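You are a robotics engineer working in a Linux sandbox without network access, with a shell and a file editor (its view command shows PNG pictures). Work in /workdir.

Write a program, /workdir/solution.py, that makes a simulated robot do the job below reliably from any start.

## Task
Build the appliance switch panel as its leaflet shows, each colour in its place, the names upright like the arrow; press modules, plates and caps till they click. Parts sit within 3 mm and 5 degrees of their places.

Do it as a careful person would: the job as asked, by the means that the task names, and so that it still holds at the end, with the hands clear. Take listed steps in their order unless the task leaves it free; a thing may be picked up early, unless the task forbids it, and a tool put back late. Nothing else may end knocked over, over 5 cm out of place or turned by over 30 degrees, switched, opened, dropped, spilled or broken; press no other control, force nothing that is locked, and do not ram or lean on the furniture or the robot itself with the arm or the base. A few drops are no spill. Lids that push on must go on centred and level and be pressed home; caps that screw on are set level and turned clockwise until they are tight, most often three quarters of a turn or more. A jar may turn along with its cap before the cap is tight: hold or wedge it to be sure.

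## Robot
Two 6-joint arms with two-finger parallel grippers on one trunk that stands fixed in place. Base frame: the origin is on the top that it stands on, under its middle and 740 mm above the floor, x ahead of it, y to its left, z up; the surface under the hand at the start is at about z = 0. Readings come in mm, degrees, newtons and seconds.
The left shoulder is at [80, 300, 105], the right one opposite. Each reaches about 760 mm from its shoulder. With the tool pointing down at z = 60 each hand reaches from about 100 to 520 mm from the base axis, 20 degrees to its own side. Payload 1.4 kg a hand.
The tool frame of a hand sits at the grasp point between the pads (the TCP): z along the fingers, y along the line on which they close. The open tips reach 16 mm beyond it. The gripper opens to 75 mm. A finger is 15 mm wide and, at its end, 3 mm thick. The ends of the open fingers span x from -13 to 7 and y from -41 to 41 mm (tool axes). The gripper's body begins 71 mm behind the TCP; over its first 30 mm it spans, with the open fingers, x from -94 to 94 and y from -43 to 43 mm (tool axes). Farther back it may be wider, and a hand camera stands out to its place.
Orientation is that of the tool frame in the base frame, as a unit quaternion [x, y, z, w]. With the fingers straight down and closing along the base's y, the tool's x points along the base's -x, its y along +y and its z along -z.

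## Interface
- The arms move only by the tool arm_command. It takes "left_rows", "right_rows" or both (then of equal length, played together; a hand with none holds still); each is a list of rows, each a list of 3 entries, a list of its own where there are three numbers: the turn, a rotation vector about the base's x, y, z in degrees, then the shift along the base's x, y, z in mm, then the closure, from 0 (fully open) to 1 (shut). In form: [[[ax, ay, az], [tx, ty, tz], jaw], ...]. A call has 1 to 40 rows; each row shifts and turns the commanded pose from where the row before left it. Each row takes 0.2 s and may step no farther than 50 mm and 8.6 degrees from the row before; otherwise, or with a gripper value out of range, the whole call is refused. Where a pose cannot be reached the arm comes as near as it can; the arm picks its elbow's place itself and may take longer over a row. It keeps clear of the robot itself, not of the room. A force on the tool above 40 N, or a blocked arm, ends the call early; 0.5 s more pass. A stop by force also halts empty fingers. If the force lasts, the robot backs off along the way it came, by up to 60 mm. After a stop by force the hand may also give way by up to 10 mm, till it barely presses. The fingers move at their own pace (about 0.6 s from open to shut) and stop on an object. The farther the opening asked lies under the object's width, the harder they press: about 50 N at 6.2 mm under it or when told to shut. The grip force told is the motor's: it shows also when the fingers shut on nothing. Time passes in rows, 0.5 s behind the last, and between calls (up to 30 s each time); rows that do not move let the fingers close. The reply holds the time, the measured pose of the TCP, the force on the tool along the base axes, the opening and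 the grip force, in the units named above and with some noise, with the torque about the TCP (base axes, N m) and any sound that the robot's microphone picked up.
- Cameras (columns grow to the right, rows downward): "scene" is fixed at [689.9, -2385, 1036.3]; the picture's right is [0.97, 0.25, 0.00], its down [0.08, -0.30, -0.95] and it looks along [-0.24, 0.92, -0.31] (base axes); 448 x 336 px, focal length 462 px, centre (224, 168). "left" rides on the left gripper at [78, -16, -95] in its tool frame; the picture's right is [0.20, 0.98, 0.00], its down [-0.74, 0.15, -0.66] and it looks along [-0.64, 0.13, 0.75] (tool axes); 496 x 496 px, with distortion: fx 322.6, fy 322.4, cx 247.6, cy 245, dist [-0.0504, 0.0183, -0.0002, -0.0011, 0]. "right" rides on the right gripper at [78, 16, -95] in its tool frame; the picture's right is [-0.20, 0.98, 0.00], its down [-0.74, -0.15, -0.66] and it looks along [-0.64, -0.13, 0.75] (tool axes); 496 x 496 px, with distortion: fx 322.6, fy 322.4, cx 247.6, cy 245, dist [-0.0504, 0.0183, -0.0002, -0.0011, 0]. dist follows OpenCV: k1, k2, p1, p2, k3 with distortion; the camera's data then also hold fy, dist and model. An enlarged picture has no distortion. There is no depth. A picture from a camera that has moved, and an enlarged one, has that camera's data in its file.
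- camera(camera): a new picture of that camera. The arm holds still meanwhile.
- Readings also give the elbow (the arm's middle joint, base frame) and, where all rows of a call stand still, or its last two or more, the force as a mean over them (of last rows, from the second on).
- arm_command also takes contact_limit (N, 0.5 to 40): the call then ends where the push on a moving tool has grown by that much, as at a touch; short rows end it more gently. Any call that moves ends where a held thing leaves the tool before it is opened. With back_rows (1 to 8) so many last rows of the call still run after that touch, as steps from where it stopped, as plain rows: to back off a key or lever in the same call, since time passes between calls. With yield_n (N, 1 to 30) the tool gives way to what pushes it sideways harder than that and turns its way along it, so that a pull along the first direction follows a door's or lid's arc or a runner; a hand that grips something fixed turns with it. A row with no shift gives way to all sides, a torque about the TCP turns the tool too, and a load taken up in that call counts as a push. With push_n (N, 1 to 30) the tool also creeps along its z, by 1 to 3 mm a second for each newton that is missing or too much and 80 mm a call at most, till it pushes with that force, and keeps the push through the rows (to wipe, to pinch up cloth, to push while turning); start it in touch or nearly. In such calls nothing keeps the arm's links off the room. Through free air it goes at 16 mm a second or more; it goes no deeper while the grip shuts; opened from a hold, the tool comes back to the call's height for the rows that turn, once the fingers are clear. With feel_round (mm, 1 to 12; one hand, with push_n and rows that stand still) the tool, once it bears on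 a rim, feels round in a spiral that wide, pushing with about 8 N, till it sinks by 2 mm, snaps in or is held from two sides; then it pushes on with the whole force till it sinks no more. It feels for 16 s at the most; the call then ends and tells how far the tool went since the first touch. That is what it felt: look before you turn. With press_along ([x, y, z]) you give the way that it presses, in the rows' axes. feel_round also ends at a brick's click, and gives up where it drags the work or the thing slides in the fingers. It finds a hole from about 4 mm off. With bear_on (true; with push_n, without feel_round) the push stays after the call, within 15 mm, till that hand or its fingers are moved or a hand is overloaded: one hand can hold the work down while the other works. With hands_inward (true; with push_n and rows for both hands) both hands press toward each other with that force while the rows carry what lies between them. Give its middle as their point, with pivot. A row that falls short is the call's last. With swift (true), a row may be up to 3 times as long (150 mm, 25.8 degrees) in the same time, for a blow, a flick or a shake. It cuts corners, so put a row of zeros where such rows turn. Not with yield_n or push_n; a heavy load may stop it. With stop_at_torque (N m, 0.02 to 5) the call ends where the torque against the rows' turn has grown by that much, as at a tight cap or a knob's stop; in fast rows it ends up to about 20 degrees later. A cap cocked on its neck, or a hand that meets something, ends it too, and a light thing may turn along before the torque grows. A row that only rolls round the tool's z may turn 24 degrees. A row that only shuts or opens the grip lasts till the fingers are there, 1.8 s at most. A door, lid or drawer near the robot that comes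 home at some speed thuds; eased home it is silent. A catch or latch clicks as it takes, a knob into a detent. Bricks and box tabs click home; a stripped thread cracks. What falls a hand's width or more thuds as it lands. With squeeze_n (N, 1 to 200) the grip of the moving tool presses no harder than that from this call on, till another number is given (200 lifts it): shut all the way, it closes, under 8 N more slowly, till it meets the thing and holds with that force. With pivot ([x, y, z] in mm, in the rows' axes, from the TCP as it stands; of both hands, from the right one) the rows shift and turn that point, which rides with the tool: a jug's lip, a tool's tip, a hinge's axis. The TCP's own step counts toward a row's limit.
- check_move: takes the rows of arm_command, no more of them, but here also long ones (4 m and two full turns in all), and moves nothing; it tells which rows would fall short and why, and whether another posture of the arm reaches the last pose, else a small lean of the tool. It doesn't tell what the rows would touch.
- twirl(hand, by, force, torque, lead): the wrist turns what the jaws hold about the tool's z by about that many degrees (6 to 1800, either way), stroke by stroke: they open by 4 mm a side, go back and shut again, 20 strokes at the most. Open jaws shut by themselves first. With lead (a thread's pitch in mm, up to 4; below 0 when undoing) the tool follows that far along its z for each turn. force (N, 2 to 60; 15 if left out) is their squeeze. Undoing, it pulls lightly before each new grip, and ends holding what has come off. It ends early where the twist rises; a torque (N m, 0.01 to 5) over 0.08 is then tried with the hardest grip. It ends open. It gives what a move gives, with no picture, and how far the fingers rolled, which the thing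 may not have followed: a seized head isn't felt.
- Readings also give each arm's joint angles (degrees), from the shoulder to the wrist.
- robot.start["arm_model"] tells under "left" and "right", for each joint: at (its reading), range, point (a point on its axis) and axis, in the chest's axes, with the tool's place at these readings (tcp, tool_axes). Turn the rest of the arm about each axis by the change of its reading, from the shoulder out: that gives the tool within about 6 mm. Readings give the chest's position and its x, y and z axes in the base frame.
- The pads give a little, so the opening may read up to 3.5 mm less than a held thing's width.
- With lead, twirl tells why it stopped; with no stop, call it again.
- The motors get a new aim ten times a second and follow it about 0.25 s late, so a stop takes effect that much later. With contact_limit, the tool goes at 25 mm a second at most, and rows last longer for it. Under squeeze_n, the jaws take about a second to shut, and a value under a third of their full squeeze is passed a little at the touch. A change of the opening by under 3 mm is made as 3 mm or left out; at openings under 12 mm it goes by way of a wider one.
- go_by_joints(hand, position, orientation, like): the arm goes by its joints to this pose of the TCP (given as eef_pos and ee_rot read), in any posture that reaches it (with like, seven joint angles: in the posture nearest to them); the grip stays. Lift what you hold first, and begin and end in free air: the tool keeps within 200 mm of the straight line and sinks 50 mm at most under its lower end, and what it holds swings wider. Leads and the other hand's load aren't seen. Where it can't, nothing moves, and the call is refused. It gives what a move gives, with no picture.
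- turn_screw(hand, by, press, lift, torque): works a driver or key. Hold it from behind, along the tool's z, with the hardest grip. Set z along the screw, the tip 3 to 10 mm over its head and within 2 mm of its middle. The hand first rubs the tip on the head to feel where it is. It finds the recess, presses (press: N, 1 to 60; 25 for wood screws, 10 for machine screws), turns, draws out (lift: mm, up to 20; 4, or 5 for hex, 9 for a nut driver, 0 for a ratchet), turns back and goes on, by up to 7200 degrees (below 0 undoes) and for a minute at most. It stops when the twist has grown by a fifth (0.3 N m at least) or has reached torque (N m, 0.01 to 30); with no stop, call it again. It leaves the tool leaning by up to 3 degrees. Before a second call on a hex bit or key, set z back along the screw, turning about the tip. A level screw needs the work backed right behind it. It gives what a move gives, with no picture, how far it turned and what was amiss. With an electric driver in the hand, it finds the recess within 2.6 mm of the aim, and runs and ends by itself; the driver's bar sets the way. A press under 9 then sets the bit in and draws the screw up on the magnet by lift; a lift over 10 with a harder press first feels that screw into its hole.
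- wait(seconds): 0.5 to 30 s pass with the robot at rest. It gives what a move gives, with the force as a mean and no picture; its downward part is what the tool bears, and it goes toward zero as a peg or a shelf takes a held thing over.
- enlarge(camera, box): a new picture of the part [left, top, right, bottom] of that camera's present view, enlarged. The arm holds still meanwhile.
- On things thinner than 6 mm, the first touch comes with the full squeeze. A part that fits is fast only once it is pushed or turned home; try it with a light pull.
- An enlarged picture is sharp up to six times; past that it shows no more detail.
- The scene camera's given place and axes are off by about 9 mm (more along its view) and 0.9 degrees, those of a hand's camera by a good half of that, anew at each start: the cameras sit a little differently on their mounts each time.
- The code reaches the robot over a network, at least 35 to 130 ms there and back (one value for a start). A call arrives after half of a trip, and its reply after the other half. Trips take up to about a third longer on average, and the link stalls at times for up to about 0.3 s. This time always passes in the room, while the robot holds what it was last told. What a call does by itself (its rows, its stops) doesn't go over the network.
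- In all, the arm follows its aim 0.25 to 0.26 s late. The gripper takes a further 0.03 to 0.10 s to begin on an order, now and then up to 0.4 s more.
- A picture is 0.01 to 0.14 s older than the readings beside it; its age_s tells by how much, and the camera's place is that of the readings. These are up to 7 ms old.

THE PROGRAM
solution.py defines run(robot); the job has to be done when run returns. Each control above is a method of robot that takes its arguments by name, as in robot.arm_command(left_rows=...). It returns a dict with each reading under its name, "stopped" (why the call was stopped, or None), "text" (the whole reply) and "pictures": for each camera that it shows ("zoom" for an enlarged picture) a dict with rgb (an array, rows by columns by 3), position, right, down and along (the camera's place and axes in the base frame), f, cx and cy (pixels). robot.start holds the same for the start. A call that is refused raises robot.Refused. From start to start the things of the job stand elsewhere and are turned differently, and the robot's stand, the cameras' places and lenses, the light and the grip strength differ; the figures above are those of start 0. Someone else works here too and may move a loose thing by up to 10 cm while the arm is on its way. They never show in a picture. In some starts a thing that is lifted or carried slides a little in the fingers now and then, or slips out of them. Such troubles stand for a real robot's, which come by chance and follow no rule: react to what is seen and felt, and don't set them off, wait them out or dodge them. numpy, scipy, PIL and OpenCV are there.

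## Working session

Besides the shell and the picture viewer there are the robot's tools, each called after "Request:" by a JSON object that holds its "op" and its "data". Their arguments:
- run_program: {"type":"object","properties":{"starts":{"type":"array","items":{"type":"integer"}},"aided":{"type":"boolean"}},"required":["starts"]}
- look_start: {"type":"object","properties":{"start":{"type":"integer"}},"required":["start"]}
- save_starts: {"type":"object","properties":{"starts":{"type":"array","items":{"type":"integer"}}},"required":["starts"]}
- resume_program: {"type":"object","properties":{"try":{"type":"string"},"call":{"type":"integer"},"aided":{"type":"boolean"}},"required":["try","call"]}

Start 0 reads:
clock: 0.0
left_eef_pos: [397.6, 295.0, 114.5]
left_ee_rot: [-0.003, 1.0, -0.004, -0.005]
left_contact_force: [-0.4, 0.0, 0.0]
left_wrist_torque: [-0.02, -0.04, -0.01]
left_gripper_width: 75.1
left_grasp_force: 0.0
left_joint angles: [0.5, 25.1, 0.0, 76.3, 79.2, 89.5, 0.8]
left_elbow: [192.1, 299.2, 344.0]
right_eef_pos: [186.7, -630.0, 117.2]
right_ee_rot: [0.008, 1.0, -0.003, -0.004]
right_contact_force: [-0.1, 0.0, 0.7]
right_wrist_torque: [0.0, 0.01, 0.0]
right_gripper_width: 75.1
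right_grasp_force: 0.1
right_joint angles: [-62.4, 22.3, 0.0, 79.7, 78.0, 90.6, -61.6]
right_elbow: [116.1, -406.1, 349.0]
chest position: [-0.1, 0.1, 104.9]
chest axes: [[1.0, 0.0, 0.0], [0.0, 1.0, 0.0], [0.0, 0.0, 1.0]]
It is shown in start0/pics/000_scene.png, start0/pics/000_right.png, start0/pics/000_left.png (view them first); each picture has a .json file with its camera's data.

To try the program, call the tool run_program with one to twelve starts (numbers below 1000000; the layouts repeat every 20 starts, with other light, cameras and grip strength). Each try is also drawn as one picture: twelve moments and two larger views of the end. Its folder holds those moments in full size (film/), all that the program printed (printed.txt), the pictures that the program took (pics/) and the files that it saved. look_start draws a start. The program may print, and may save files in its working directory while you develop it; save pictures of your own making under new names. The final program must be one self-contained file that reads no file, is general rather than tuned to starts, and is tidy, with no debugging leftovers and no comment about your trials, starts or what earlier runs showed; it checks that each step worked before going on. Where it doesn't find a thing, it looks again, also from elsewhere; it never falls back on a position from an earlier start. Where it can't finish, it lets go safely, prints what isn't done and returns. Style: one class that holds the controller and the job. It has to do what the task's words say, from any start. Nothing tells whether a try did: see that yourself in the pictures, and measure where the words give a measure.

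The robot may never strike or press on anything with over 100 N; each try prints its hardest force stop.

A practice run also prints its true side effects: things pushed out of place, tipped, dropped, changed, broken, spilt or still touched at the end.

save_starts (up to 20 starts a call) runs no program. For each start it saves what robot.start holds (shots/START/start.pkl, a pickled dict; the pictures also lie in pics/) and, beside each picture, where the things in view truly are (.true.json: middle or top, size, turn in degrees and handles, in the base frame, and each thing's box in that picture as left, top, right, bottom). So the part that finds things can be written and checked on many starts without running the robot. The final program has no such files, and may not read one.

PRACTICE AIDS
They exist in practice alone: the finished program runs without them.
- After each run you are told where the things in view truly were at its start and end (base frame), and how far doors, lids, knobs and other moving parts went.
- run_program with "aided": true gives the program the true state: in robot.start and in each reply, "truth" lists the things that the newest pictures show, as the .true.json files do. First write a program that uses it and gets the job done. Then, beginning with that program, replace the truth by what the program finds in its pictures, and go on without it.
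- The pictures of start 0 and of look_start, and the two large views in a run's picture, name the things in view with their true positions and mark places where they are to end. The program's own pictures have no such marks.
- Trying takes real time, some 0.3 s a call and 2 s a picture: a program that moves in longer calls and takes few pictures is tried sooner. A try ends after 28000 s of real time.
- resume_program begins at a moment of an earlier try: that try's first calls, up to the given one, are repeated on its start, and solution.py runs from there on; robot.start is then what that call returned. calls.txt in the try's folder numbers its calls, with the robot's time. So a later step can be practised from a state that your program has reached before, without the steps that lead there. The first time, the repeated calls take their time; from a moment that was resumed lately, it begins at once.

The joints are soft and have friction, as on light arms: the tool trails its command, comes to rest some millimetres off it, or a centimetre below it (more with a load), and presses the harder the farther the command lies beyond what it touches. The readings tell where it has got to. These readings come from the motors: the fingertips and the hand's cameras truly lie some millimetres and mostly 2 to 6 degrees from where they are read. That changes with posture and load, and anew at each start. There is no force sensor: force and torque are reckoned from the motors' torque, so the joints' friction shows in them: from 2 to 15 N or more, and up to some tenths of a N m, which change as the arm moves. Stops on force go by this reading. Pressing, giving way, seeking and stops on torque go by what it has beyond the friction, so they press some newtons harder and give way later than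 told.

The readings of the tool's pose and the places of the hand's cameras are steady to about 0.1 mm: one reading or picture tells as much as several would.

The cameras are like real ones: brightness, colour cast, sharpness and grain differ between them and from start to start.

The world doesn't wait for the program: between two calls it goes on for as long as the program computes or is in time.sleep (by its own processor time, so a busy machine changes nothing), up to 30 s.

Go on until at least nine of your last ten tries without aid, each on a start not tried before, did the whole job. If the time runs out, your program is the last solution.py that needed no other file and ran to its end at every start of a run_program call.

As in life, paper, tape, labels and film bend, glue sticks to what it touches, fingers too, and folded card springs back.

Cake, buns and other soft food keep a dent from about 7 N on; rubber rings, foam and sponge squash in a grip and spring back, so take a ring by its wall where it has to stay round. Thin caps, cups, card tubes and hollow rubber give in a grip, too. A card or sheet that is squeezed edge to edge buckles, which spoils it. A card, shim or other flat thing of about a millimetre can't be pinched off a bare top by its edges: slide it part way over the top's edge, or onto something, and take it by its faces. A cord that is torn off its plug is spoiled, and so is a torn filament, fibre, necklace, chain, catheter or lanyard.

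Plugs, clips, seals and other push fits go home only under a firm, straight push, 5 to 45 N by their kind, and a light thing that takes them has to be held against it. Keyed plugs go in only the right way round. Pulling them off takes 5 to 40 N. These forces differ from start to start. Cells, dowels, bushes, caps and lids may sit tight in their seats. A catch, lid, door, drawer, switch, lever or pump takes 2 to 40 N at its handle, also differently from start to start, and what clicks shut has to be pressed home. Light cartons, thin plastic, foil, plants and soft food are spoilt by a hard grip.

```bash
cd /workdir; ls -laR . | head -50; cat start0/pics/*.json; nproc; free -g; python3 -V
```

```text
.:
total 16
drwxr-xr-x  4 agent agent 4096 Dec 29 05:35 .
drwxr-xr-x 22 root  root  4096 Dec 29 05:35 ..
drwxr-xr-x  2 agent agent 4096 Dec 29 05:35 pics
drwxr-xr-x  3 agent agent 4096 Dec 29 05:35 start0

./pics:
total 8
drwxr-xr-x 2 agent agent 4096 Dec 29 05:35 .
drwxr-xr-x 4 agent agent 4096 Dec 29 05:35 ..

./start0:
total 12
drwxr-xr-x 3 agent agent 4096 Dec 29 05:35 .
drwxr-xr-x 4 agent agent 4096 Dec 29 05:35 ..
drwxr-xr-x 2 agent agent 4096 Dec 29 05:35 pics

./start0/pics:
total 868
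drwxr-xr-x 2 agent agent   4096 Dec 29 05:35 .
drwxr-xr-x 3 agent agent   4096 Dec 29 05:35 ..
-rw-r--r-- 1 agent agent    276 Jan  1  1970 000_left.json
-rw-r--r-- 1 agent agent 309785 Jan  1  1970 000_left.png
-rw-r--r-- 1 agent agent    276 Jan  1  1970 000_right.json
-rw-r--r-- 1 agent agent 267915 Jan  1  1970 000_right.png
-rw-r--r-- 1 agent agent    196 Jan  1  1970 000_scene.json
-rw-r--r-- 1 agent agent 285663 Jan  1  1970 000_scene.png
{"position": [321.1, 279.6, 210.0], "right": [-0.2082, 0.9781, -0.0058], "down": [0.7447, 0.1624, 0.6475], "along": [0.6342, 0.1304, -0.7621], "f": 322.6, "cx": 247.6, "cy": 245.0, "fy": 322.4, "dist": [-0.0504, 0.0183, -0.0002, -0.0011, 0], "model": "radial", "age_s": 0.043}{"position": [110.4, -612.3, 212.1], "right": [0.217, 0.9761, -0.0052], "down": [0.7421, -0.1616, 0.6505], "along": [0.6341, -0.145, -0.7595], "f": 322.6, "cx": 247.6, "cy": 245.0, "fy": 322.4, "dist": [-0.0504, 0.0183, -0.0002, -0.0011, 0], "model": "radial", "age_s": 0.038}{"position": [689.9, -2385.0, 1036.3], "right": [0.9686, 0.2488, 0.0], "down": [0.0776, -0.302, -0.9502], "along": [-0.2364, 0.9203, -0.3118], "f": 461.6, "cx": 224.0, "cy": 168.0, "age_s": 0.049}2
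               total        used        free      shared  buff/cache   available
Mem:               3           0           3           0           0           3
Swap:              0           0           0
Python 3.13.15
```

View /workdir/start0/pics/000_scene.png

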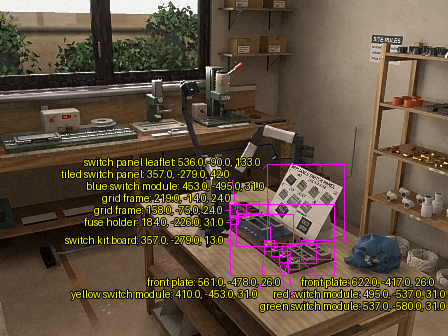

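View /workdir/start0/pics/000_right.png

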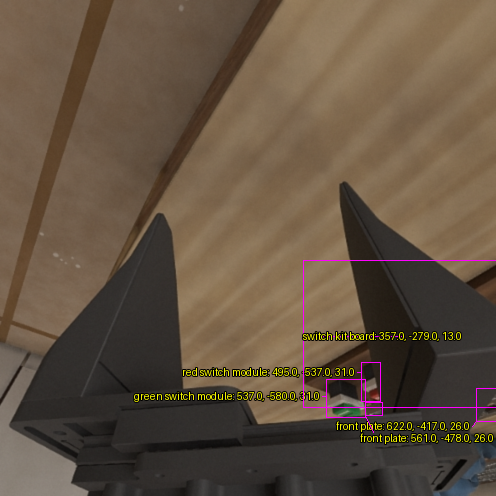

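View /workdir/start0/pics/000_left.png

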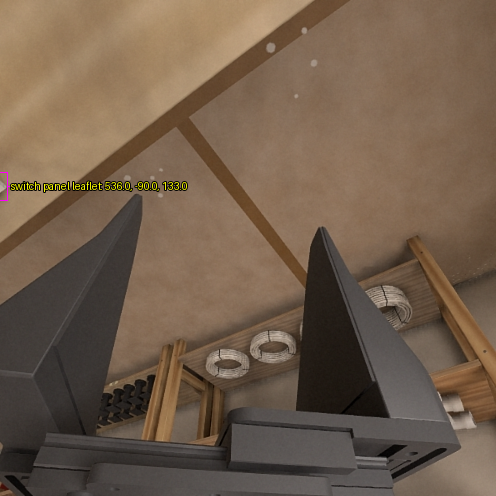

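Request:
{"op": "save_starts", "data": {"starts": [0,1,2,3,4,5,6,7,8,9,10,11,12,13,14,15,16,17,18,19]}}

```text
shots/0: start.pkl, pics/000_scene.true.json, pics/000_right.true.json, pics/000_left.true.json
shots/1: start.pkl, pics/000_scene.true.json, pics/000_right.true.json, pics/000_left.true.json
shots/2: start.pkl, pics/000_scene.true.json, pics/000_right.true.json, pics/000_left.true.json
shots/3: start.pkl, pics/000_scene.true.json, pics/000_right.true.json, pics/000_left.true.json
shots/4: start.pkl, pics/000_scene.true.json, pics/000_right.true.json, pics/000_left.true.json
shots/5: start.pkl, pics/000_scene.true.json, pics/000_right.true.json, pics/000_left.true.json
shots/6: start.pkl, pics/000_scene.true.json, pics/000_right.true.json, pics/000_left.true.json
shots/7: start.pkl, pics/000_scene.true.json, pics/000_right.true.json, pics/000_left.true.json
shots/8: start.pkl, pics/000_scene.true.json, pics/000_right.true.json, pics/000_left.true.json
shots/9: start.pkl, pics/000_scene.true.json, pics/000_right.true.json, pics/000_left.true.json
shots/10: start.pkl, pics/000_scene.true.json, pics/000_right.true.json, pics/000_left.true.json
shots/11: start.pkl, pics/000_scene.true.json, pics/000_right.true.json, pics/000_left.true.json
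shots/12: start.pkl, pics/000_scene.true.json, pics/000_right.true.json, pics/000_left.true.json
shots/13: start.pkl, pics/000_scene.true.json, pics/000_right.true.json, pics/000_left.true.json
shots/14: start.pkl, pics/000_scene.true.json, pics/000_right.true.json, pics/000_left.true.json
shots/15: start.pkl, pics/000_scene.true.json, pics/000_right.true.json, pics/000_left.true.json
shots/16: start.pkl, pics/000_scene.true.json, pics/000_right.true.json, pics/000_left.true.json
shots/17: start.pkl, pics/000_scene.true.json, pics/000_right.true.json, pics/000_left.true.json
shots/18: start.pkl, pics/000_scene.true.json, pics/000_right.true.json, pics/000_left.true.json
shots/19: start.pkl, pics/000_scene.true.json, pics/000_right.true.json, pics/000_left.true.json
```

Request:
{"op": "look_start", "data": {"start": 1}}

```text
clock: 0.0
left_eef_pos: [398.2, 294.5, 113.9]
left_ee_rot: [-0.003, 1.0, -0.005, -0.004]
left_contact_force: [0.5, 0.1, -0.1]
left_wrist_torque: [0.0, 0.02, 0.01]
left_gripper_width: 74.9
left_grasp_force: 0.2
left_joint angles: [0.5, 25.2, 0.0, 76.2, 79.1, 89.4, 0.8]
left_elbow: [193.0, 299.0, 343.9]
right_eef_pos: [186.6, -630.1, 117.5]
right_ee_rot: [0.008, 1.0, -0.003, -0.004]
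right_contact_force: [-1.0, -0.2, 0.3]
right_wrist_torque: [-0.03, 0.0, 0.02]
right_gripper_width: 74.9
right_grasp_force: 0.1
right_joint angles: [-62.5, 22.2, 0.0, 79.7, 78.0, 90.6, -61.6]
right_elbow: [114.8, -406.2, 349.0]
chest position: [0.0, 0.1, 105.0]
chest axes: [[1.0, 0.0, 0.0], [0.0, 1.0, 0.0], [0.0, 0.0, 1.0]]
pictures: runs/002_start1/pics/000_scene.png, runs/002_start1/pics/000_right.png, runs/002_start1/pics/000_left.png
```

```bash
cd /workdir; ls shots/0 shots/0/pics; cat shots/0/pics/000_scene.true.json; echo; python3 -c "
import pickle,pprint
s=pickle.load(open('shots/0/start.pkl','rb'))
for k,v in s.items():
    if k=='pictures':
        for c,p in v.items():
            print(c,{a:(b if a!='rgb' else b.shape) for a,b in p.items()})
    else:
        print(k,':',v)
"
```

```text
shots/0:
pics
start.pkl

shots/0/pics:
000_left.json
000_left.png
000_left.true.json
000_right.json
000_right.png
000_right.true.json
000_scene.json
000_scene.png
000_scene.true.json
{"time_s": 0.0, "things": [{"name": "grid frame", "centre": [219.0, -14.0, 24.0], "size": [146.0, 52.0, 7.0], "yaw": -45.0, "tilt": 0, "foot_top_z": [20.0, 27.0], "box": [237, 201, 259, 213]}, {"name": "grid frame", "centre": [158.0, -75.0, 24.0], "size": [146.0, 52.0, 7.0], "yaw": -45.0, "tilt": 0, "foot_top_z": [20.0, 27.0], "box": [229, 204, 246, 216]}, {"name": "front plate", "centre": [622.0, -417.0, 26.0], "size": [146.0, 52.0, 12.0], "yaw": -45.0, "tilt": 0, "foot_top_z": [20.0, 33.0], "box": [301, 240, 331, 259]}, {"name": "front plate", "centre": [561.0, -478.0, 26.0], "size": [146.0, 52.0, 12.0], "yaw": -45.0, "tilt": 0, "foot_top_z": [20.0, 33.0], "box": [287, 244, 316, 263]}, {"name": "red switch module", "centre": [495.0, -537.0, 31.0], "size": [26.0, 42.0, 38.0], "yaw": -45.0, "tilt":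 0, "foot_top_z": [12.0, 50.0], "box": [279, 251, 290, 262]}, {"name": "fuse holder", "centre": [184.0, -226.0, 31.0], "size": [26.0, 42.0, 38.0], "yaw": -45.0, "tilt": 0, "foot_top_z": [12.0, 50.0], "box": [230, 215, 238, 224]}, {"name": "yellow switch module", "centre": [410.0, -453.0, 31.0], "size": [26.0, 42.0, 38.0], "yaw": -45.0, "tilt": 0, "foot_top_z": [12.0, 50.0], "box": [264, 240, 274, 251]}, {"name": "green switch module", "centre": [537.0, -580.0, 31.0], "size": [26.0, 42.0, 38.0], "yaw": -45.0, "tilt": 0, "foot_top_z": [12.0, 50.0], "box": [288, 257, 299, 269]}, {"name": "blue switch module", "centre": [453.0, -495.0, 31.0], "size": [26.0, 42.0, 38.0], "yaw": -45.0, "tilt": 0, "foot_top_z": [12.0, 50.0], "box": [271, 246, 282, 256]}, {"name": "tiled switch panel", "centre": [357.0, -279.0, 42.0], "size": [230.0, 190.0, 60.0], "yaw": -45.0, "tilt": 0, "foot_top_z": [12.0, 72.0], "box": [236, 214, 293, 246]}, {"name": "switch panel leaflet", "centre": [536.0, -90.0, 133.0], "size": [420.0, 193.0, 265.0], "yaw": -48.0, "tilt": 0, "foot_top_z": [0.0, 265.0], "box": [267, 164, 344, 243]}, {"name": "switch kit board", "centre": [357.0, -279.0, 13.0], "size": [740.0, 250.0, 26.0], "yaw": -45.0, "tilt": 0, "foot_top_z": [0.0, 26.0], "box": [230, 204, 334, 275]}]}
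stopped : None
text : clock: 0.0
left_eef_pos: [397.6, 295.0, 114.5]
left_ee_rot: [-0.003, 1.0, -0.004, -0.005]
left_contact_force: [-0.4, 0.0, 0.0]
left_wrist_torque: [-0.02, -0.04, -0.01]
left_gripper_width: 75.1
left_grasp_force: 0.0
left_joint angles: [0.5, 25.1, 0.0, 76.3, 79.2, 89.5, 0.8]
left_elbow: [192.1, 299.2, 344.0]
right_eef_pos: [186.7, -630.0, 117.2]
right_ee_rot: [0.008, 1.0, -0.003, -0.004]
right_contact_force: [-0.1, 0.0, 0.7]
right_wrist_torque: [0.0, 0.01, 0.0]
right_gripper_width: 75.1
right_grasp_force: 0.1
right_joint angles: [-62.4, 22.3, 0.0, 79.7, 78.0, 90.6, -61.6]
right_elbow: [116.1, -406.1, 349.0]
chest position: [-0.1, 0.1, 104.9]
chest axes: [[1.0, 0.0, 0.0], [0.0, 1.0, 0.0], [0.0, 0.0, 1.0]]
clock : 0.0
left_eef_pos : [397.6, 295.0, 114.5]
left_ee_rot : [-0.003, 1.0, -0.004, -0.005]
left_contact_force : [-0.4, 0.0, 0.0]
left_wrist_torque : [-0.02, -0.04, -0.01]
left_gripper_width : 75.1
left_grasp_force : 0.0
left_joint angles : [0.5, 25.1, 0.0, 76.3, 79.2, 89.5, 0.8]
left_elbow : [192.1, 299.2, 344.0]
right_eef_pos : [186.7, -630.0, 117.2]
right_ee_rot : [0.008, 1.0, -0.003, -0.004]
right_contact_force : [-0.1, 0.0, 0.7]
right_wrist_torque : [0.0, 0.01, 0.0]
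right_gripper_width : 75.1
right_grasp_force : 0.1
right_joint angles : [-62.4, 22.3, 0.0, 79.7, 78.0, 90.6, -61.6]
right_elbow : [116.1, -406.1, 349.0]
chest position : [-0.1, 0.1, 104.9]
chest axes : [[1.0, 0.0, 0.0], [0.0, 1.0, 0.0], [0.0, 0.0, 1.0]]
scene {'position': array([  689.9, -2385. ,  1036.3]), 'right': array([0.9686, 0.2488, 0.    ]), 'down': array([ 0.0776, -0.302 , -0.9502]), 'along': array([-0.2364,  0.9203, -0.3118]), 'f': 461.6, 'cx': 224.0, 'cy': 168.0, 'age_s': 0.049, 'rgb': (336, 448, 3)}
right {'position': array([ 110.4, -612.3,  212.1]), 'right': array([ 0.217 ,  0.9761, -0.0052]), 'down': array([ 0.7421, -0.1616,  0.6505]), 'along': array([ 0.6341, -0.145 , -0.7595]), 'f': 322.6, 'cx': 247.6, 'cy': 245.0, 'fy': 322.4, 'dist': array([-0.0504,  0.0183, -0.0002, -0.0011,  0.    ]), 'model': 'radial', 'age_s': 0.038, 'rgb': (496, 496, 3)}
left {'position': array([321.1, 279.6, 210. ]), 'right': array([-0.2082,  0.9781, -0.0058]), 'down': array([0.7447, 0.1624, 0.6475]), 'along': array([ 0.6342,  0.1304, -0.7621]), 'f': 322.6, 'cx': 247.6, 'cy': 245.0, 'fy': 322.4, 'dist': array([-0.0504,  0.0183, -0.0002, -0.0011,  0.    ]), 'model': 'radial', 'age_s': 0.043, 'rgb': (496, 496, 3)}
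arm_model : {'left': {'at': [0.48, 25.14, 0.0, 76.29, 79.18, 89.45, 0.76], 'range': [[-148.0, 173.0], [-88.0, 118.0], [0.0, 0.0], [2.0, 175.0], [-88.0, 88.0], [2.0, 178.0], [-118.0, 118.0]], 'point': [[60.0, 300.0, -40.9], [80.0, 299.8, 0.0], [80.0, 299.8, 0.0], [192.2, 298.9, 239.0], [444.2, 296.7, 249.3], [482.9, 296.4, 174.9], [443.0, 296.4, 140.0]], 'axis': [[0.0, 0.0, -1.0], [0.0084, 1.0, 0.0], [0.0, 0.0, 0.0], [0.0084, 1.0, 0.0], [0.0084, 1.0, 0.0], [0.9999, -0.0084, -0.0106], [0.0107, 0.0095, 0.9999]], 'slides': [False, False, False, False, False, False, False], 'tcp': [397.6, 295.0, 9.5], 'tool_axes': [[-0.9999, -0.0049, 0.0108], [-0.005, 0.9999, -0.0094], [-0.0107, -0.0095, -0.9999]]}, 'right': {'at': [-62.44, 22.28, 0.0, 79.69, 78.04, 90.58, -61.58], 'range': [[-148.0, 173.0], [-88.0, 118.0], [0.0, 0.0], [2.0, 175.0], [-88.0, 88.0], [2.0, 178.0], [-118.0, 118.0]], 'point': [[60.0, -300.0, -40.9], [69.3, -317.7, 0.0], [69.3, -317.7, 0.0], [115.6, -406.5, 244.3], [232.2, -630.0, 252.2], [250.5, -665.0, 178.2], [231.9, -630.1, 142.9]], 'axis': [[0.0, 0.0, 1.0], [0.8866, 0.4626, 0.0], [0.0, 0.0, 0.0], [0.8866, 0.4626, 0.0], [0.8866, 0.4626, 0.0], [-0.4626, 0.8866, 0.0003], [-0.0091, -0.0044, -0.9999]], 'slides': [False, False, False, False, False, False, False], 'tcp': [186.7, -630.0, 12.3], 'tool_axes': [[-0.9998, 0.015, 0.0091], [0.015, 0.9999, -0.0045], [-0.0091, -0.0044, -0.9999]]}}
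```

View /workdir/runs/002_start1/pics/000_scene.png

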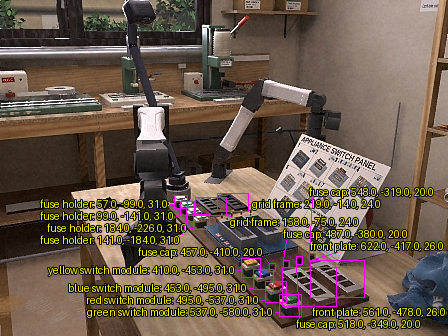

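```bash
cd /workdir; python3 -c "
import json,pickle,numpy as np
for i in range(20):
    s=pickle.load(open(f'shots/{i}/start.pkl','rb'))
    print('---',i,s['left_eef_pos'],s['right_eef_pos'],s['right_ee_rot'], s['pictures']['scene']['position'], s['pictures']['scene']['f'], s['pictures']['scene']['rgb'].shape)
    th={}
    for c in ['scene','left','right']:
        for t in json.load(open(f'shots/{i}/pics/000_{c}.true.json'))['things']:
            th[(t['name'],tuple(t['centre']))]=t
    for k,t in sorted(th.items()):
        if i<2 or 'board' in t['name'] or 'leaflet' in t['name']: print('   ',t['name'],t['centre'],t['size'],t['yaw'],t['foot_top_z'], {a:b for a,b in t.items() if a not in ('name','centre','size','yaw','tilt','foot_top_z','box')})
"
python3 -c "
import pickle,numpy as np
from PIL import Image
ims=[pickle.load(open(f'/workdir/shots/{i}/start.pkl','rb'))['pictures']['scene']['rgb'] for i in range(20)]
rows=[np.hstack(ims[r*4:r*4+4]) for r in range(5)]
Image.fromarray(np.vstack(rows)).save('/tmp/all_scene.png')
"
```

```text
--- 0 [397.6, 295.0, 114.5] [186.7, -630.0, 117.2] [0.008, 1.0, -0.003, -0.004] [  689.9 -2385.   1036.3] 461.6 (336, 448, 3)
    blue switch module [453.0, -495.0, 31.0] [26.0, 42.0, 38.0] -45.0 [12.0, 50.0] {}
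    front plate [561.0, -478.0, 26.0] [146.0, 52.0, 12.0] -45.0 [20.0, 33.0] {}
    front plate [622.0, -417.0, 26.0] [146.0, 52.0, 12.0] -45.0 [20.0, 33.0] {}
    fuse holder [184.0, -226.0, 31.0] [26.0, 42.0, 38.0] -45.0 [12.0, 50.0] {}
    green switch module [537.0, -580.0, 31.0] [26.0, 42.0, 38.0] -45.0 [12.0, 50.0] {}
    grid frame [158.0, -75.0, 24.0] [146.0, 52.0, 7.0] -45.0 [20.0, 27.0] {}
    grid frame [219.0, -14.0, 24.0] [146.0, 52.0, 7.0] -45.0 [20.0, 27.0] {}
    red switch module [495.0, -537.0, 31.0] [26.0, 42.0, 38.0] -45.0 [12.0, 50.0] {}
    switch kit board [357.0, -279.0, 13.0] [740.0, 250.0, 26.0] -45.0 [0.0, 26.0] {}
    switch panel leaflet [536.0, -90.0, 133.0] [420.0, 193.0, 265.0] -48.0 [0.0, 265.0] {}
    tiled switch panel [357.0, -279.0, 42.0] [230.0, 190.0, 60.0] -45.0 [12.0, 72.0] {}
    yellow switch module [410.0, -453.0, 31.0] [26.0, 42.0, 38.0] -45.0 [12.0, 50.0] {}
--- 1 [398.2, 294.5, 113.9] [186.6, -630.1, 117.5] [0.008, 1.0, -0.003, -0.004] [  678.7 -1486.7   632.5] 461.6 (336, 448, 3)
    blue switch module [453.0, -495.0, 31.0] [26.0, 42.0, 38.0] -45.0 [12.0, 50.0] {}
    front plate [561.0, -478.0, 26.0] [146.0, 52.0, 12.0] -45.0 [20.0, 33.0] {}
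    front plate [622.0, -417.0, 26.0] [146.0, 52.0, 12.0] -45.0 [20.0, 33.0] {}
    fuse cap [457.0, -410.0, 20.0] [15.0, 15.0, 16.0] -45.0 [12.0, 28.0] {}
    fuse cap [487.0, -380.0, 20.0] [15.0, 15.0, 16.0] -45.0 [12.0, 28.0] {}
    fuse cap [518.0, -349.0, 20.0] [15.0, 15.0, 16.0] -45.0 [12.0, 28.0] {}
    fuse cap [548.0, -319.0, 20.0] [15.0, 15.0, 16.0] -45.0 [12.0, 28.0] {}
    fuse holder [57.0, -99.0, 31.0] [26.0, 42.0, 38.0] -45.0 [12.0, 50.0] {}
    fuse holder [99.0, -141.0, 31.0] [26.0, 42.0, 38.0] -45.0 [12.0, 50.0] {}
    fuse holder [141.0, -184.0, 31.0] [26.0, 42.0, 38.0] -45.0 [12.0, 50.0] {}
    fuse holder [184.0, -226.0, 31.0] [26.0, 42.0, 38.0] -45.0 [12.0, 50.0] {}
    green switch module [537.0, -580.0, 31.0] [26.0, 42.0, 38.0] -45.0 [12.0, 50.0] {}
    grid frame [158.0, -75.0, 24.0] [146.0, 52.0, 7.0] -45.0 [20.0, 27.0] {}
    grid frame [219.0, -14.0, 24.0] [146.0, 52.0, 7.0] -45.0 [20.0, 27.0] {}
    red switch module [495.0, -537.0, 31.0] [26.0, 42.0, 38.0] -45.0 [12.0, 50.0] {}
    yellow switch module [410.0, -453.0, 31.0] [26.0, 42.0, 38.0] -45.0 [12.0, 50.0] {}
--- 2 [396.2, 295.2, 119.4] [186.2, -629.9, 117.0] [0.009, 1.0, -0.002, -0.004] [  123.  -1801.3  1478.2] 426.9 (336, 448, 3)
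    switch kit board [357.0, -279.0, 13.0] [740.0, 250.0, 26.0] -45.0 [0.0, 26.0] {}
    switch panel leaflet [523.0, -68.0, 133.0] [420.0, 193.0, 265.0] -46.0 [0.0, 265.0] {}
--- 3 [397.0, 294.7, 114.2] [186.4, -629.7, 117.1] [0.009, 1.0, -0.002, -0.004] [  537.9 -1419.6  1055.7] 342.4 (336, 448, 3)
    switch kit board [357.0, -279.0, 13.0] [740.0, 250.0, 26.0] -45.0 [0.0, 26.0] {}
    switch panel leaflet [500.0, -54.0, 133.0] [420.0, 193.0, 265.0] -45.0 [0.0, 265.0] {}
--- 4 [397.5, 294.7, 114.7] [186.6, -629.9, 117.9] [0.008, 1.0, -0.002, -0.004] [  567.1 -2368.5  1208.7] 461.6 (336, 448, 3)
    switch kit board [357.0, -279.0, 13.0] [740.0, 250.0, 26.0] -45.0 [0.0, 26.0] {}
    switch panel leaflet [460.0, -35.0, 133.0] [420.0, 193.0, 265.0] -43.0 [0.0, 265.0] {}
--- 5 [397.1, 295.2, 114.6] [186.5, -629.1, 117.3] [0.01, 1.0, -0.001, -0.004] [  677.5 -1078.4   635.8] 300.5 (336, 448, 3)
--- 6 [397.3, 294.5, 115.7] [186.3, -629.8, 117.6] [0.008, 1.0, -0.002, -0.005] [  655.3 -1480.    733. ] 429.8 (336, 448, 3)
--- 7 [398.0, 294.4, 126.3] [157.5, -536.9, 122.6] [0.005, 1.0, 0.005, -0.009] [  669.3 -1421.8   869.8] 374.7 (336, 448, 3)
    switch kit board [357.0, -279.0, 13.0] [740.0, 250.0, 26.0] -45.0 [0.0, 26.0] {}
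    switch panel leaflet [560.0, -94.0, 133.0] [420.0, 193.0, 265.0] -45.0 [0.0, 265.0] {}
--- 8 [397.4, 294.2, 114.0] [186.3, -628.7, 117.9] [0.009, 1.0, 0.0, -0.005] [  644.5 -1095.7   633. ] 303.4 (336, 448, 3)
--- 9 [398.0, 295.4, 114.8] [186.4, -629.5, 117.7] [0.009, 1.0, -0.001, -0.004] [  525.  -1663.4  1520.2] 378.0 (336, 448, 3)
    switch kit board [357.0, -279.0, 13.0] [740.0, 250.0, 26.0] -45.0 [0.0, 26.0] {}
    switch panel leaflet [481.0, -27.0, 133.0] [420.0, 193.0, 265.0] -48.0 [0.0, 265.0] {}
--- 10 [397.5, 295.1, 114.6] [187.1, -629.8, 117.4] [0.007, 1.0, -0.002, -0.004] [  599.2 -1532.6   588.7] 461.6 (336, 448, 3)
--- 11 [397.0, 294.6, 114.4] [186.3, -629.5, 117.4] [0.01, 1.0, -0.002, -0.004] [  675.  -1077.2   651.5] 297.1 (336, 448, 3)
    switch kit board [357.0, -279.0, 13.0] [740.0, 250.0, 26.0] -45.0 [0.0, 26.0] {}
--- 12 [395.9, 294.4, 115.6] [186.9, -629.7, 117.1] [0.009, 1.0, -0.002, -0.004] [  767.6 -2330.   1126.4] 461.6 (336, 448, 3)
    switch kit board [357.0, -279.0, 13.0] [740.0, 250.0, 26.0] -45.0 [0.0, 26.0] {}
--- 13 [398.1, 294.9, 109.2] [186.7, -629.9, 117.5] [0.01, 1.0, -0.003, -0.004] [   15.6 -1416.9  1359.2] 346.1 (336, 448, 3)
    switch kit board [357.0, -279.0, 13.0] [740.0, 250.0, 26.0] -45.0 [0.0, 26.0] {}
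    switch panel leaflet [561.0, -114.0, 133.0] [420.0, 193.0, 265.0] -41.0 [0.0, 265.0] {}
--- 14 [397.9, 294.4, 115.7] [186.7, -629.9, 117.2] [0.007, 1.0, -0.001, -0.004] [ 764.  -992.3  734.6] 270.0 (336, 448, 3)
    switch kit board [357.0, -279.0, 13.0] [740.0, 250.0, 26.0] -45.0 [0.0, 26.0] {}
--- 15 [397.1, 294.7, 116.5] [186.6, -630.1, 118.0] [0.009, 1.0, -0.001, -0.004] [  578.  -1084.4   823.9] 266.6 (336, 448, 3)
    switch kit board [357.0, -279.0, 13.0] [740.0, 250.0, 26.0] -45.0 [0.0, 26.0] {}
--- 16 [397.2, 294.4, 114.8] [186.7, -630.0, 117.6] [0.008, 1.0, -0.002, -0.003] [  586.  -1504.5   760.7] 426.8 (336, 448, 3)
--- 17 [398.7, 294.8, 111.0] [186.2, -629.5, 117.7] [0.008, 1.0, -0.001, -0.004] [  480.8 -1667.4  1540.5] 378.0 (336, 448, 3)
    switch kit board [357.0, -279.0, 13.0] [740.0, 250.0, 26.0] -45.0 [0.0, 26.0] {}
--- 18 [398.0, 294.6, 114.4] [186.7, -629.0, 117.8] [0.009, 1.0, -0.001, -0.004] [  815.1 -1380.    745.9] 403.7 (336, 448, 3)
    switch kit board [357.0, -279.0, 13.0] [740.0, 250.0, 26.0] -45.0 [0.0, 26.0] {}
    switch panel leaflet [507.0, -53.0, 133.0] [420.0, 193.0, 265.0] -44.0 [0.0, 265.0] {}
--- 19 [398.0, 294.2, 114.8] [186.2, -629.0, 118.5] [0.009, 1.0, 0.0, -0.005] [  838.9 -1363.5   764. ] 397.3 (336, 448, 3)
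    switch kit board [357.0, -279.0, 13.0] [740.0, 250.0, 26.0] -45.0 [0.0, 26.0] {}
```

View /tmp/all_scene.png

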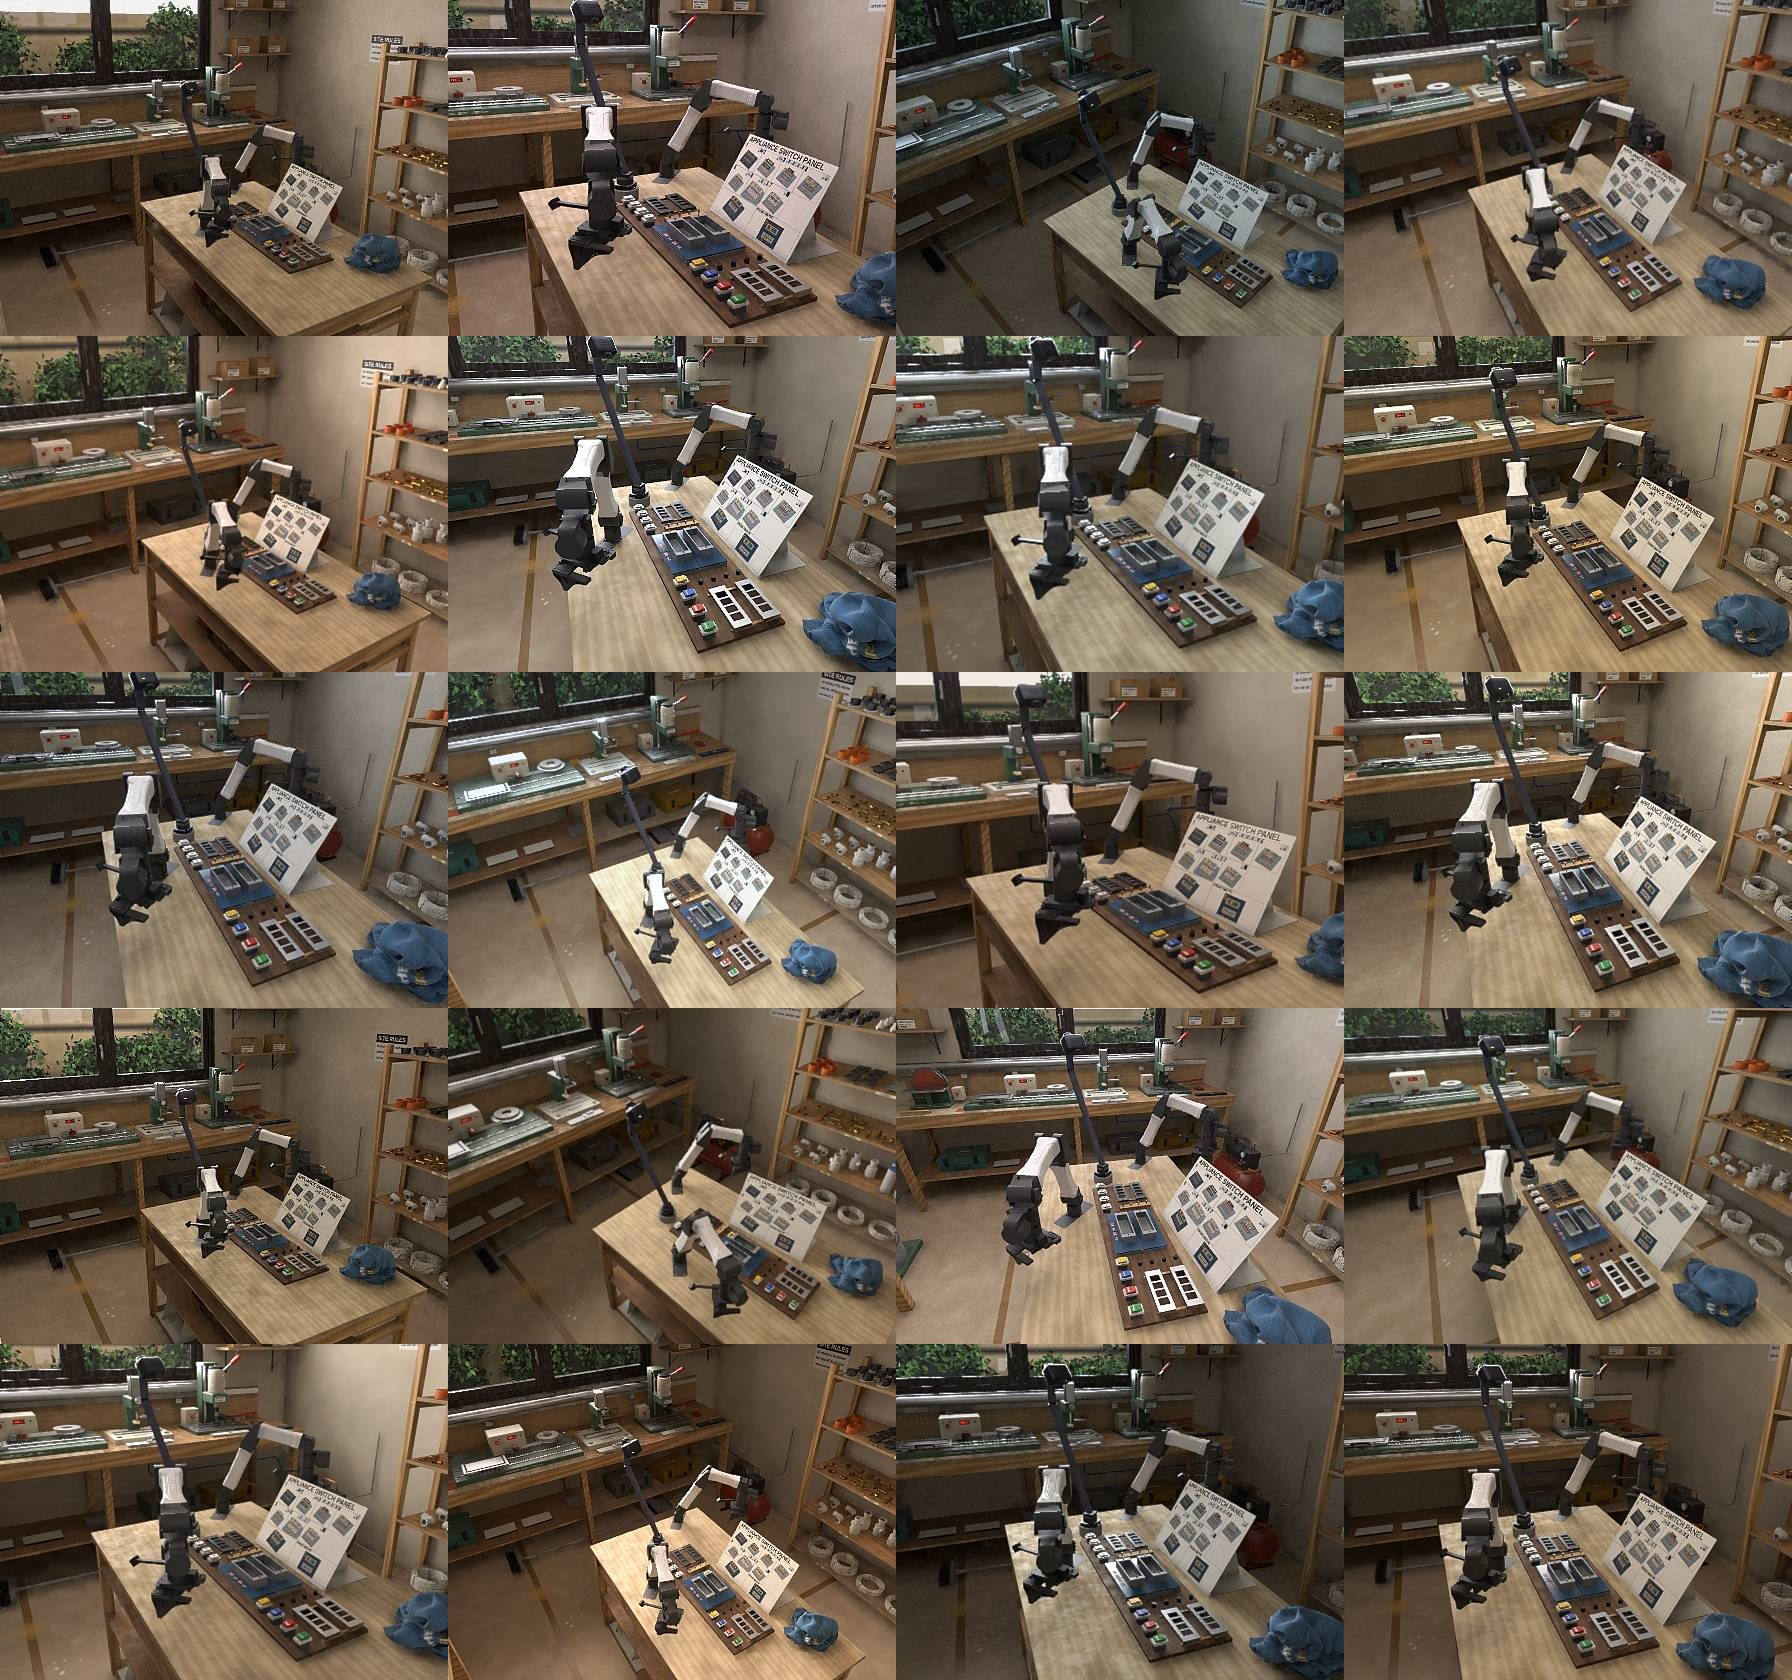

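```bash
cd /workdir; python3 -c "
import json,pickle,numpy as np,collections
th=collections.defaultdict(list)
for i in range(20):
    for c in ['scene','left','right']:
        for t in json.load(open(f'shots/{i}/pics/000_{c}.true.json'))['things']:
            if 'leaflet' in t['name']: continue
            th[(t['name'],tuple(t['centre']),t['yaw'])].append(i)
for k,v in sorted(th.items()):
    p=np.array(k[1][:2])-[357,-279]; c=np.sqrt(.5)
    print(k,'uv',np.round([c*(p[0]-p[1]),c*(p[0]+p[1])],1),sorted(set(v)))
"
cat > solution.py <<'EOF'
import numpy as np
from PIL import Image
def run(robot):
    print([a for a in dir(robot) if not a.startswith('_')])
    print(robot.start.keys())
    for t in robot.start.get('truth',[]): print(t)
    p=robot.start['pictures']['scene']
    def proj(X):
        d=np.array(X)-p['position']; z=d@p['along']
        return np.array([p['cx']+p['f']*(d@p['right'])/z,p['cy']+p['f']*(d@p['down'])/z])
    c=proj([520,-70,133]); print(c)
    for box in ([c[0]-75,c[1]-75,c[0]+75,c[1]+75],[c[0]-60,c[1]-60,c[0]+10,c[1]+10],[c[0]-10,c[1]-50,c[0]+60,c[1]+20],[c[0]-60,c[1]-5,c[0]+10,c[1]+65]):
        r=robot.enlarge(camera='scene',box=[int(b) for b in box])
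        print(r['text']); print({k:(v if k!='rgb' else v.shape) for k,v in r['pictures']['zoom'].items()})
    for X in ([357,-279,40],[150,-120,20],[520,-480,20]):
        c=proj(X)
        r=robot.enlarge(camera='scene',box=[int(b) for b in [c[0]-45,c[1]-45,c[0]+45,c[1]+45]])
EOF
```

```text
('blue switch module', (453.0, -495.0, 31.0), -45.0) uv [220.6 -84.9] [0, 1, 2, 3, 4, 5, 6, 7, 8, 9, 10, 11, 12, 13, 14, 15, 16, 17, 18, 19]
('front plate', (561.0, -478.0, 26.0), -45.0) uv [285.    3.5] [0, 1, 2, 3, 4, 5, 6, 7, 8, 9, 10, 11, 12, 13, 14, 15, 16, 17, 18, 19]
('front plate', (622.0, -417.0, 26.0), -45.0) uv [285.   89.8] [0, 1, 2, 3, 4, 5, 6, 7, 8, 9, 10, 11, 12, 13, 14, 15, 16, 17, 18, 19]
('fuse cap', (457.0, -410.0, 20.0), -45.0) uv [163.3 -21.9] [1, 5, 6, 8, 9, 10, 11, 16, 17, 19]
('fuse cap', (487.0, -380.0, 20.0), -45.0) uv [163.3  20.5] [1, 5, 6, 8, 10, 11, 16, 18]
('fuse cap', (518.0, -349.0, 20.0), -45.0) uv [163.3  64.3] [1, 5, 6, 8, 10, 16, 19]
('fuse cap', (548.0, -319.0, 20.0), -45.0) uv [163.3 106.8] [1, 6, 8, 10, 16]
('fuse holder', (57.0, -99.0, 31.0), -45.0) uv [-339.4  -84.9] [1, 5, 6, 7, 8, 11, 13, 14, 15, 16, 18, 19]
('fuse holder', (99.0, -141.0, 31.0), -45.0) uv [-280.   -84.9] [1, 3, 4, 5, 6, 7, 8, 9, 10, 11, 14, 15, 16, 18, 19]
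('fuse holder', (141.0, -184.0, 31.0), -45.0) uv [-219.9  -85.6] [1, 2, 3, 5, 6, 7, 8, 9, 10, 11, 14, 15, 16, 17, 18, 19]
('fuse holder', (184.0, -226.0, 31.0), -45.0) uv [-159.8  -84.9] [0, 1, 3, 5, 6, 7, 8, 9, 10, 11, 12, 13, 14, 15, 16, 17, 18, 19]
('green switch module', (537.0, -580.0, 31.0), -45.0) uv [340.1 -85.6] [0, 1, 2, 3, 4, 5, 6, 7, 8, 9, 10, 11, 12, 13, 14, 15, 16, 17, 18, 19]
('grid frame', (158.0, -75.0, 24.0), -45.0) uv [-285.     3.5] [0, 1, 3, 4, 5, 6, 7, 8, 9, 10, 11, 12, 14, 15, 16, 17, 18, 19]
('grid frame', (219.0, -14.0, 24.0), -45.0) uv [-285.    89.8] [0, 1, 2, 3, 4, 5, 6, 7, 8, 9, 10, 11, 12, 13, 14, 15, 16, 17, 18, 19]
('red switch module', (495.0, -537.0, 31.0), -45.0) uv [280.  -84.9] [0, 1, 2, 3, 4, 5, 6, 7, 8, 9, 10, 11, 12, 13, 14, 15, 16, 17, 18, 19]
('switch kit board', (357.0, -279.0, 13.0), -45.0) uv [0. 0.] [0, 2, 3, 4, 7, 9, 11, 12, 13, 14, 15, 17, 18, 19]
('tiled switch panel', (357.0, -279.0, 42.0), -45.0) uv [0. 0.] [0, 2, 3, 4, 5, 7, 9, 10, 11, 12, 13, 14, 15, 17, 18, 19]
('yellow switch module', (410.0, -453.0, 31.0), -45.0) uv [160.5 -85.6] [0, 1, 2, 3, 4, 5, 6, 7, 8, 9, 10, 11, 12, 13, 14, 15, 16, 17, 18, 19]
```

Request:
{"op": "run_program", "data": {"starts": [14], "aided": true}}

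```text
start 14: the program ran to its end; ended at 1 s after 7 calls; force stops 0; side effects: none; picture: runs/003_start14/film.png
truly, at the start (base frame, mm): grid frame middle [219.0, -14.0, 24.0], turned -45.0 degrees; grid frame middle [158.0, -75.0, 24.0], turned -45.0 degrees; front plate middle [622.0, -417.0, 26.0], turned -45.0 degrees; front plate middle [561.0, -478.0, 26.0], turned -45.0 degrees; red switch module middle [495.0, -537.0, 31.0], turned -45.0 degrees; fuse holder middle [184.0, -226.0, 31.0], turned -45.0 degrees; yellow switch module middle [410.0, -453.0, 31.0], turned -45.0 degrees; fuse holder middle [141.0, -184.0, 31.0], turned -45.0 degrees; green switch module middle [537.0, -580.0, 31.0], turned -45.0 degrees; fuse holder middle [99.0, -141.0, 31.0], turned -45.0 degrees; blue switch module middle [453.0, -495.0, 31.0], turned -45.0 degrees; fuse holder middle [57.0, -99.0, 31.0], turned -45.0 degrees; tiled switch panel middle [357.0, -279.0, 42.0], turned -45.0 degrees; switch kit board middle [357.0, -279.0, 13.0], turned -45.0 degrees
truly, at the end (base frame, mm): grid frame middle [219.0, -14.0, 24.0], turned -45.0 degrees; grid frame middle [158.0, -75.0, 24.0], turned -45.0 degrees; front plate middle [622.0, -417.0, 26.0], turned -45.0 degrees; front plate middle [561.0, -478.0, 26.0], turned -45.0 degrees; red switch module middle [495.0, -537.0, 31.0], turned -45.0 degrees; fuse holder middle [184.0, -226.0, 31.0], turned -45.0 degrees; fuse cap middle [457.0, -410.0, 20.0], turned -45.0 degrees; yellow switch module middle [410.0, -453.0, 31.0], turned -45.0 degrees; fuse holder middle [141.0, -184.0, 31.0], turned -45.0 degrees; fuse cap middle [487.0, -380.0, 20.0], turned -45.0 degrees; green switch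 module middle [537.0, -580.0, 31.0], turned -45.0 degrees; fuse holder middle [99.0, -141.0, 31.0], turned -45.0 degrees; fuse cap middle [518.0, -349.0, 20.0], turned -45.0 degrees; blue switch module middle [453.0, -495.0, 31.0], turned -45.0 degrees; fuse holder middle [57.0, -99.0, 31.0], turned -45.0 degrees; fuse cap middle [548.0, -319.0, 20.0], turned -45.0 degrees
e': 'fuse holder', 'centre': [184.0, -226.0, 31.0], 'size': [26.0, 42.0, 38.0], 'yaw': -45.0, 'tilt': 0, 'foot_top_z': [12.0, 50.0]}
{'name': 'yellow switch module', 'centre': [410.0, -453.0, 31.0], 'size': [26.0, 42.0, 38.0], 'yaw': -45.0, 'tilt': 0, 'foot_top_z': [12.0, 50.0]}
{'name': 'fuse holder', 'centre': [141.0, -184.0, 31.0], 'size': [26.0, 42.0, 38.0], 'yaw': -45.0, 'tilt': 0, 'foot_top_z': [12.0, 50.0]}
{'name': 'green switch module', 'centre': [537.0, -580.0, 31.0], 'size': [26.0, 42.0, 38.0], 'yaw': -45.0, 'tilt': 0, 'foot_top_z': [12.0, 50.0]}
{'name': 'fuse holder', 'centre': [99.0, -141.0, 31.0], 'size': [26.0, 42.0, 38.0], 'yaw': -45.0, 'tilt': 0, 'foot_top_z': [12.0, 50.0]}
{'name': 'blue switch module', 'centre': [453.0, -495.0, 31.0], 'size': [26.0, 42.0, 38.0], 'yaw': -45.0, 'tilt': 0, 'foot_top_z': [12.0, 50.0]}
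{'name': 'fuse holder', 'centre': [57.0, -99.0, 31.0], 'size': [26.0, 42.0, 38.0], 'yaw': -45.0, 'tilt': 0, 'foot_top_z': [12.0, 50.0]}
{'name': 'tiled switch panel', 'centre': [357.0, -279.0, 42.0], 'size': [230.0, 190.0, 60.0], 'yaw': -45.0, 'tilt': 0, 'foot_top_z': [12.0, 72.0]}
{'name': 'switch kit board', 'centre': [357.0, -279.0, 13.0], 'size': [740.0, 250.0, 26.0], 'yaw': -45.0, 'tilt': 0, 'foot_top_z': [0.0, 26.0]}
[299.81894297 183.70319187]
2.24 times; it has an f, cx and cy of its own
{'position': array([ 764. , -992.3,  734.6]), 'right': array([0.8346, 0.5509, 0.    ]), 'down': array([ 0.278 , -0.4212, -0.8633]), 'along': array([-0.4756,  0.7205, -0.5047]), 'f': 604.8, 'cx': 56.0, 'cy': 134.4, 'age_s': 0.068, 'rgb': (336, 448, 3)}
4.80 times; it has an f, cx and cy of its own
{'position': array([ 764. , -992.3,  734.6]), 'right': array([0.8346, 0.5509, 0.    ]), 'down': array([ 0.278 , -0.4212, -0.8633]), 'along': array([-0.4756,  0.7205, -0.5047]), 'f': 1296.0, 'cx': -16.0, 'cy': 216.0, 'age_s': 0.091, 'rgb': (336, 448, 3)}
4.80 times; it has an f, cx and cy of its own
{'position': array([ 764. , -992.3,  734.6]), 'right': array([0.8346, 0.5509, 0.    ]), 'down': array([ 0.278 , -0.4212, -0.8633]), 'along': array([-0.4756,  0.7205, -0.5047]), 'f': 1296.0, 'cx': -256.0, 'cy': 168.0, 'age_s': 0.039, 'rgb': (336, 448, 3)}
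4.80 times; it has an f, cx and cy of its own
{'position': array([ 764. , -992.3,  734.6]), 'right': array([0.8346, 0.5509, 0.    ]), 'down': array([ 0.278 , -0.4212, -0.8633]), 'along': array([-0.4756,  0.7205, -0.5047]), 'f': 1296.0, 'cx': -16.0, 'cy': -48.0, 'age_s': 0.052, 'rgb': (336, 448, 3)}
```

```bash
cd /workdir; ls runs/003_start14 runs/003_start14/pics; head -c 1200 runs/003_start14/printed.txt; cat runs/003_start14/calls.txt; python3 -c "
import glob,numpy as np
from PIL import Image
fs=sorted(glob.glob('runs/003_start14/pics/*zoom*.png'))
ims=[np.array(Image.open(f).convert('RGB')) for f in fs]
ims.append(ims[0]*0)
a=np.vstack([np.hstack(ims[1:3]),np.hstack([ims[3],ims[0]])])
Image.fromarray(a).resize((a.shape[1]*3//2,a.shape[0]*3//2),Image.LANCZOS).save('/tmp/a.png')
Image.fromarray(np.hstack(ims[4:7])).save('/tmp/b.png')
"
```

```text
runs/003_start14:
calls.txt
film
film.png
pics
printed.txt
solution.py

runs/003_start14/pics:
000_left.json
000_left.png
000_right.json
000_right.png
000_scene.json
000_scene.png
001_zoom.json
001_zoom.png
002_zoom.json
002_zoom.png
003_zoom.json
003_zoom.png
004_zoom.json
004_zoom.png
005_zoom.json
005_zoom.png
006_zoom.json
006_zoom.png
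007_zoom.json
007_zoom.png
['Refused', 'start']
dict_keys(['stopped', 'text', 'clock', 'left_eef_pos', 'left_ee_rot', 'left_contact_force', 'left_wrist_torque', 'left_gripper_width', 'left_grasp_force', 'left_joint angles', 'left_elbow', 'right_eef_pos', 'right_ee_rot', 'right_contact_force', 'right_wrist_torque', 'right_gripper_width', 'right_grasp_force', 'right_joint angles', 'right_elbow', 'chest position', 'chest axes', 'truth', 'pictures', 'arm_model'])
{'name': 'grid frame', 'centre': [219.0, -14.0, 24.0], 'size': [146.0, 52.0, 7.0], 'yaw': -45.0, 'tilt': 0, 'foot_top_z': [20.0, 27.0]}
{'name': 'grid frame', 'centre': [158.0, -75.0, 24.0], 'size': [146.0, 52.0, 7.0], 'yaw': -45.0, 'tilt': 0, 'foot_top_z': [20.0, 27.0]}
{'name': 'front plate', 'centre': [622.0, -417.0, 26.0], 'size': [146.0, 52.0, 12.0], 'yaw': -45.0, 'tilt': 0, 'foot_top_z': [20.0, 33.0]}
{'name': 'front plate', 'centre': [561.0, -478.0, 26.0], 'size': [146.0, 52.0, 12.0], 'yaw': -45.0, 'tilt': 0, 'foot_top_z': [20.0, 33.0]}
{'name': 'red switch module', 'centre': [495.0, -537.0, 31.0], 'size': [26.0, 42.0, 38.0], 'yaw': -45.0, 'tilt': 0, 'foot_top_z': [12.0, 50.0]}
{'name': 'fuse holder', 'centre': [184.0, -226.0, 31.0], 'size': [26.1 0.1 s enlarge
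2 0.1 s enlarge
3 0.2 s enlarge
4 0.3 s enlarge
5 0.4 s enlarge
6 0.5 s enlarge
7 0.6 s enlarge
```

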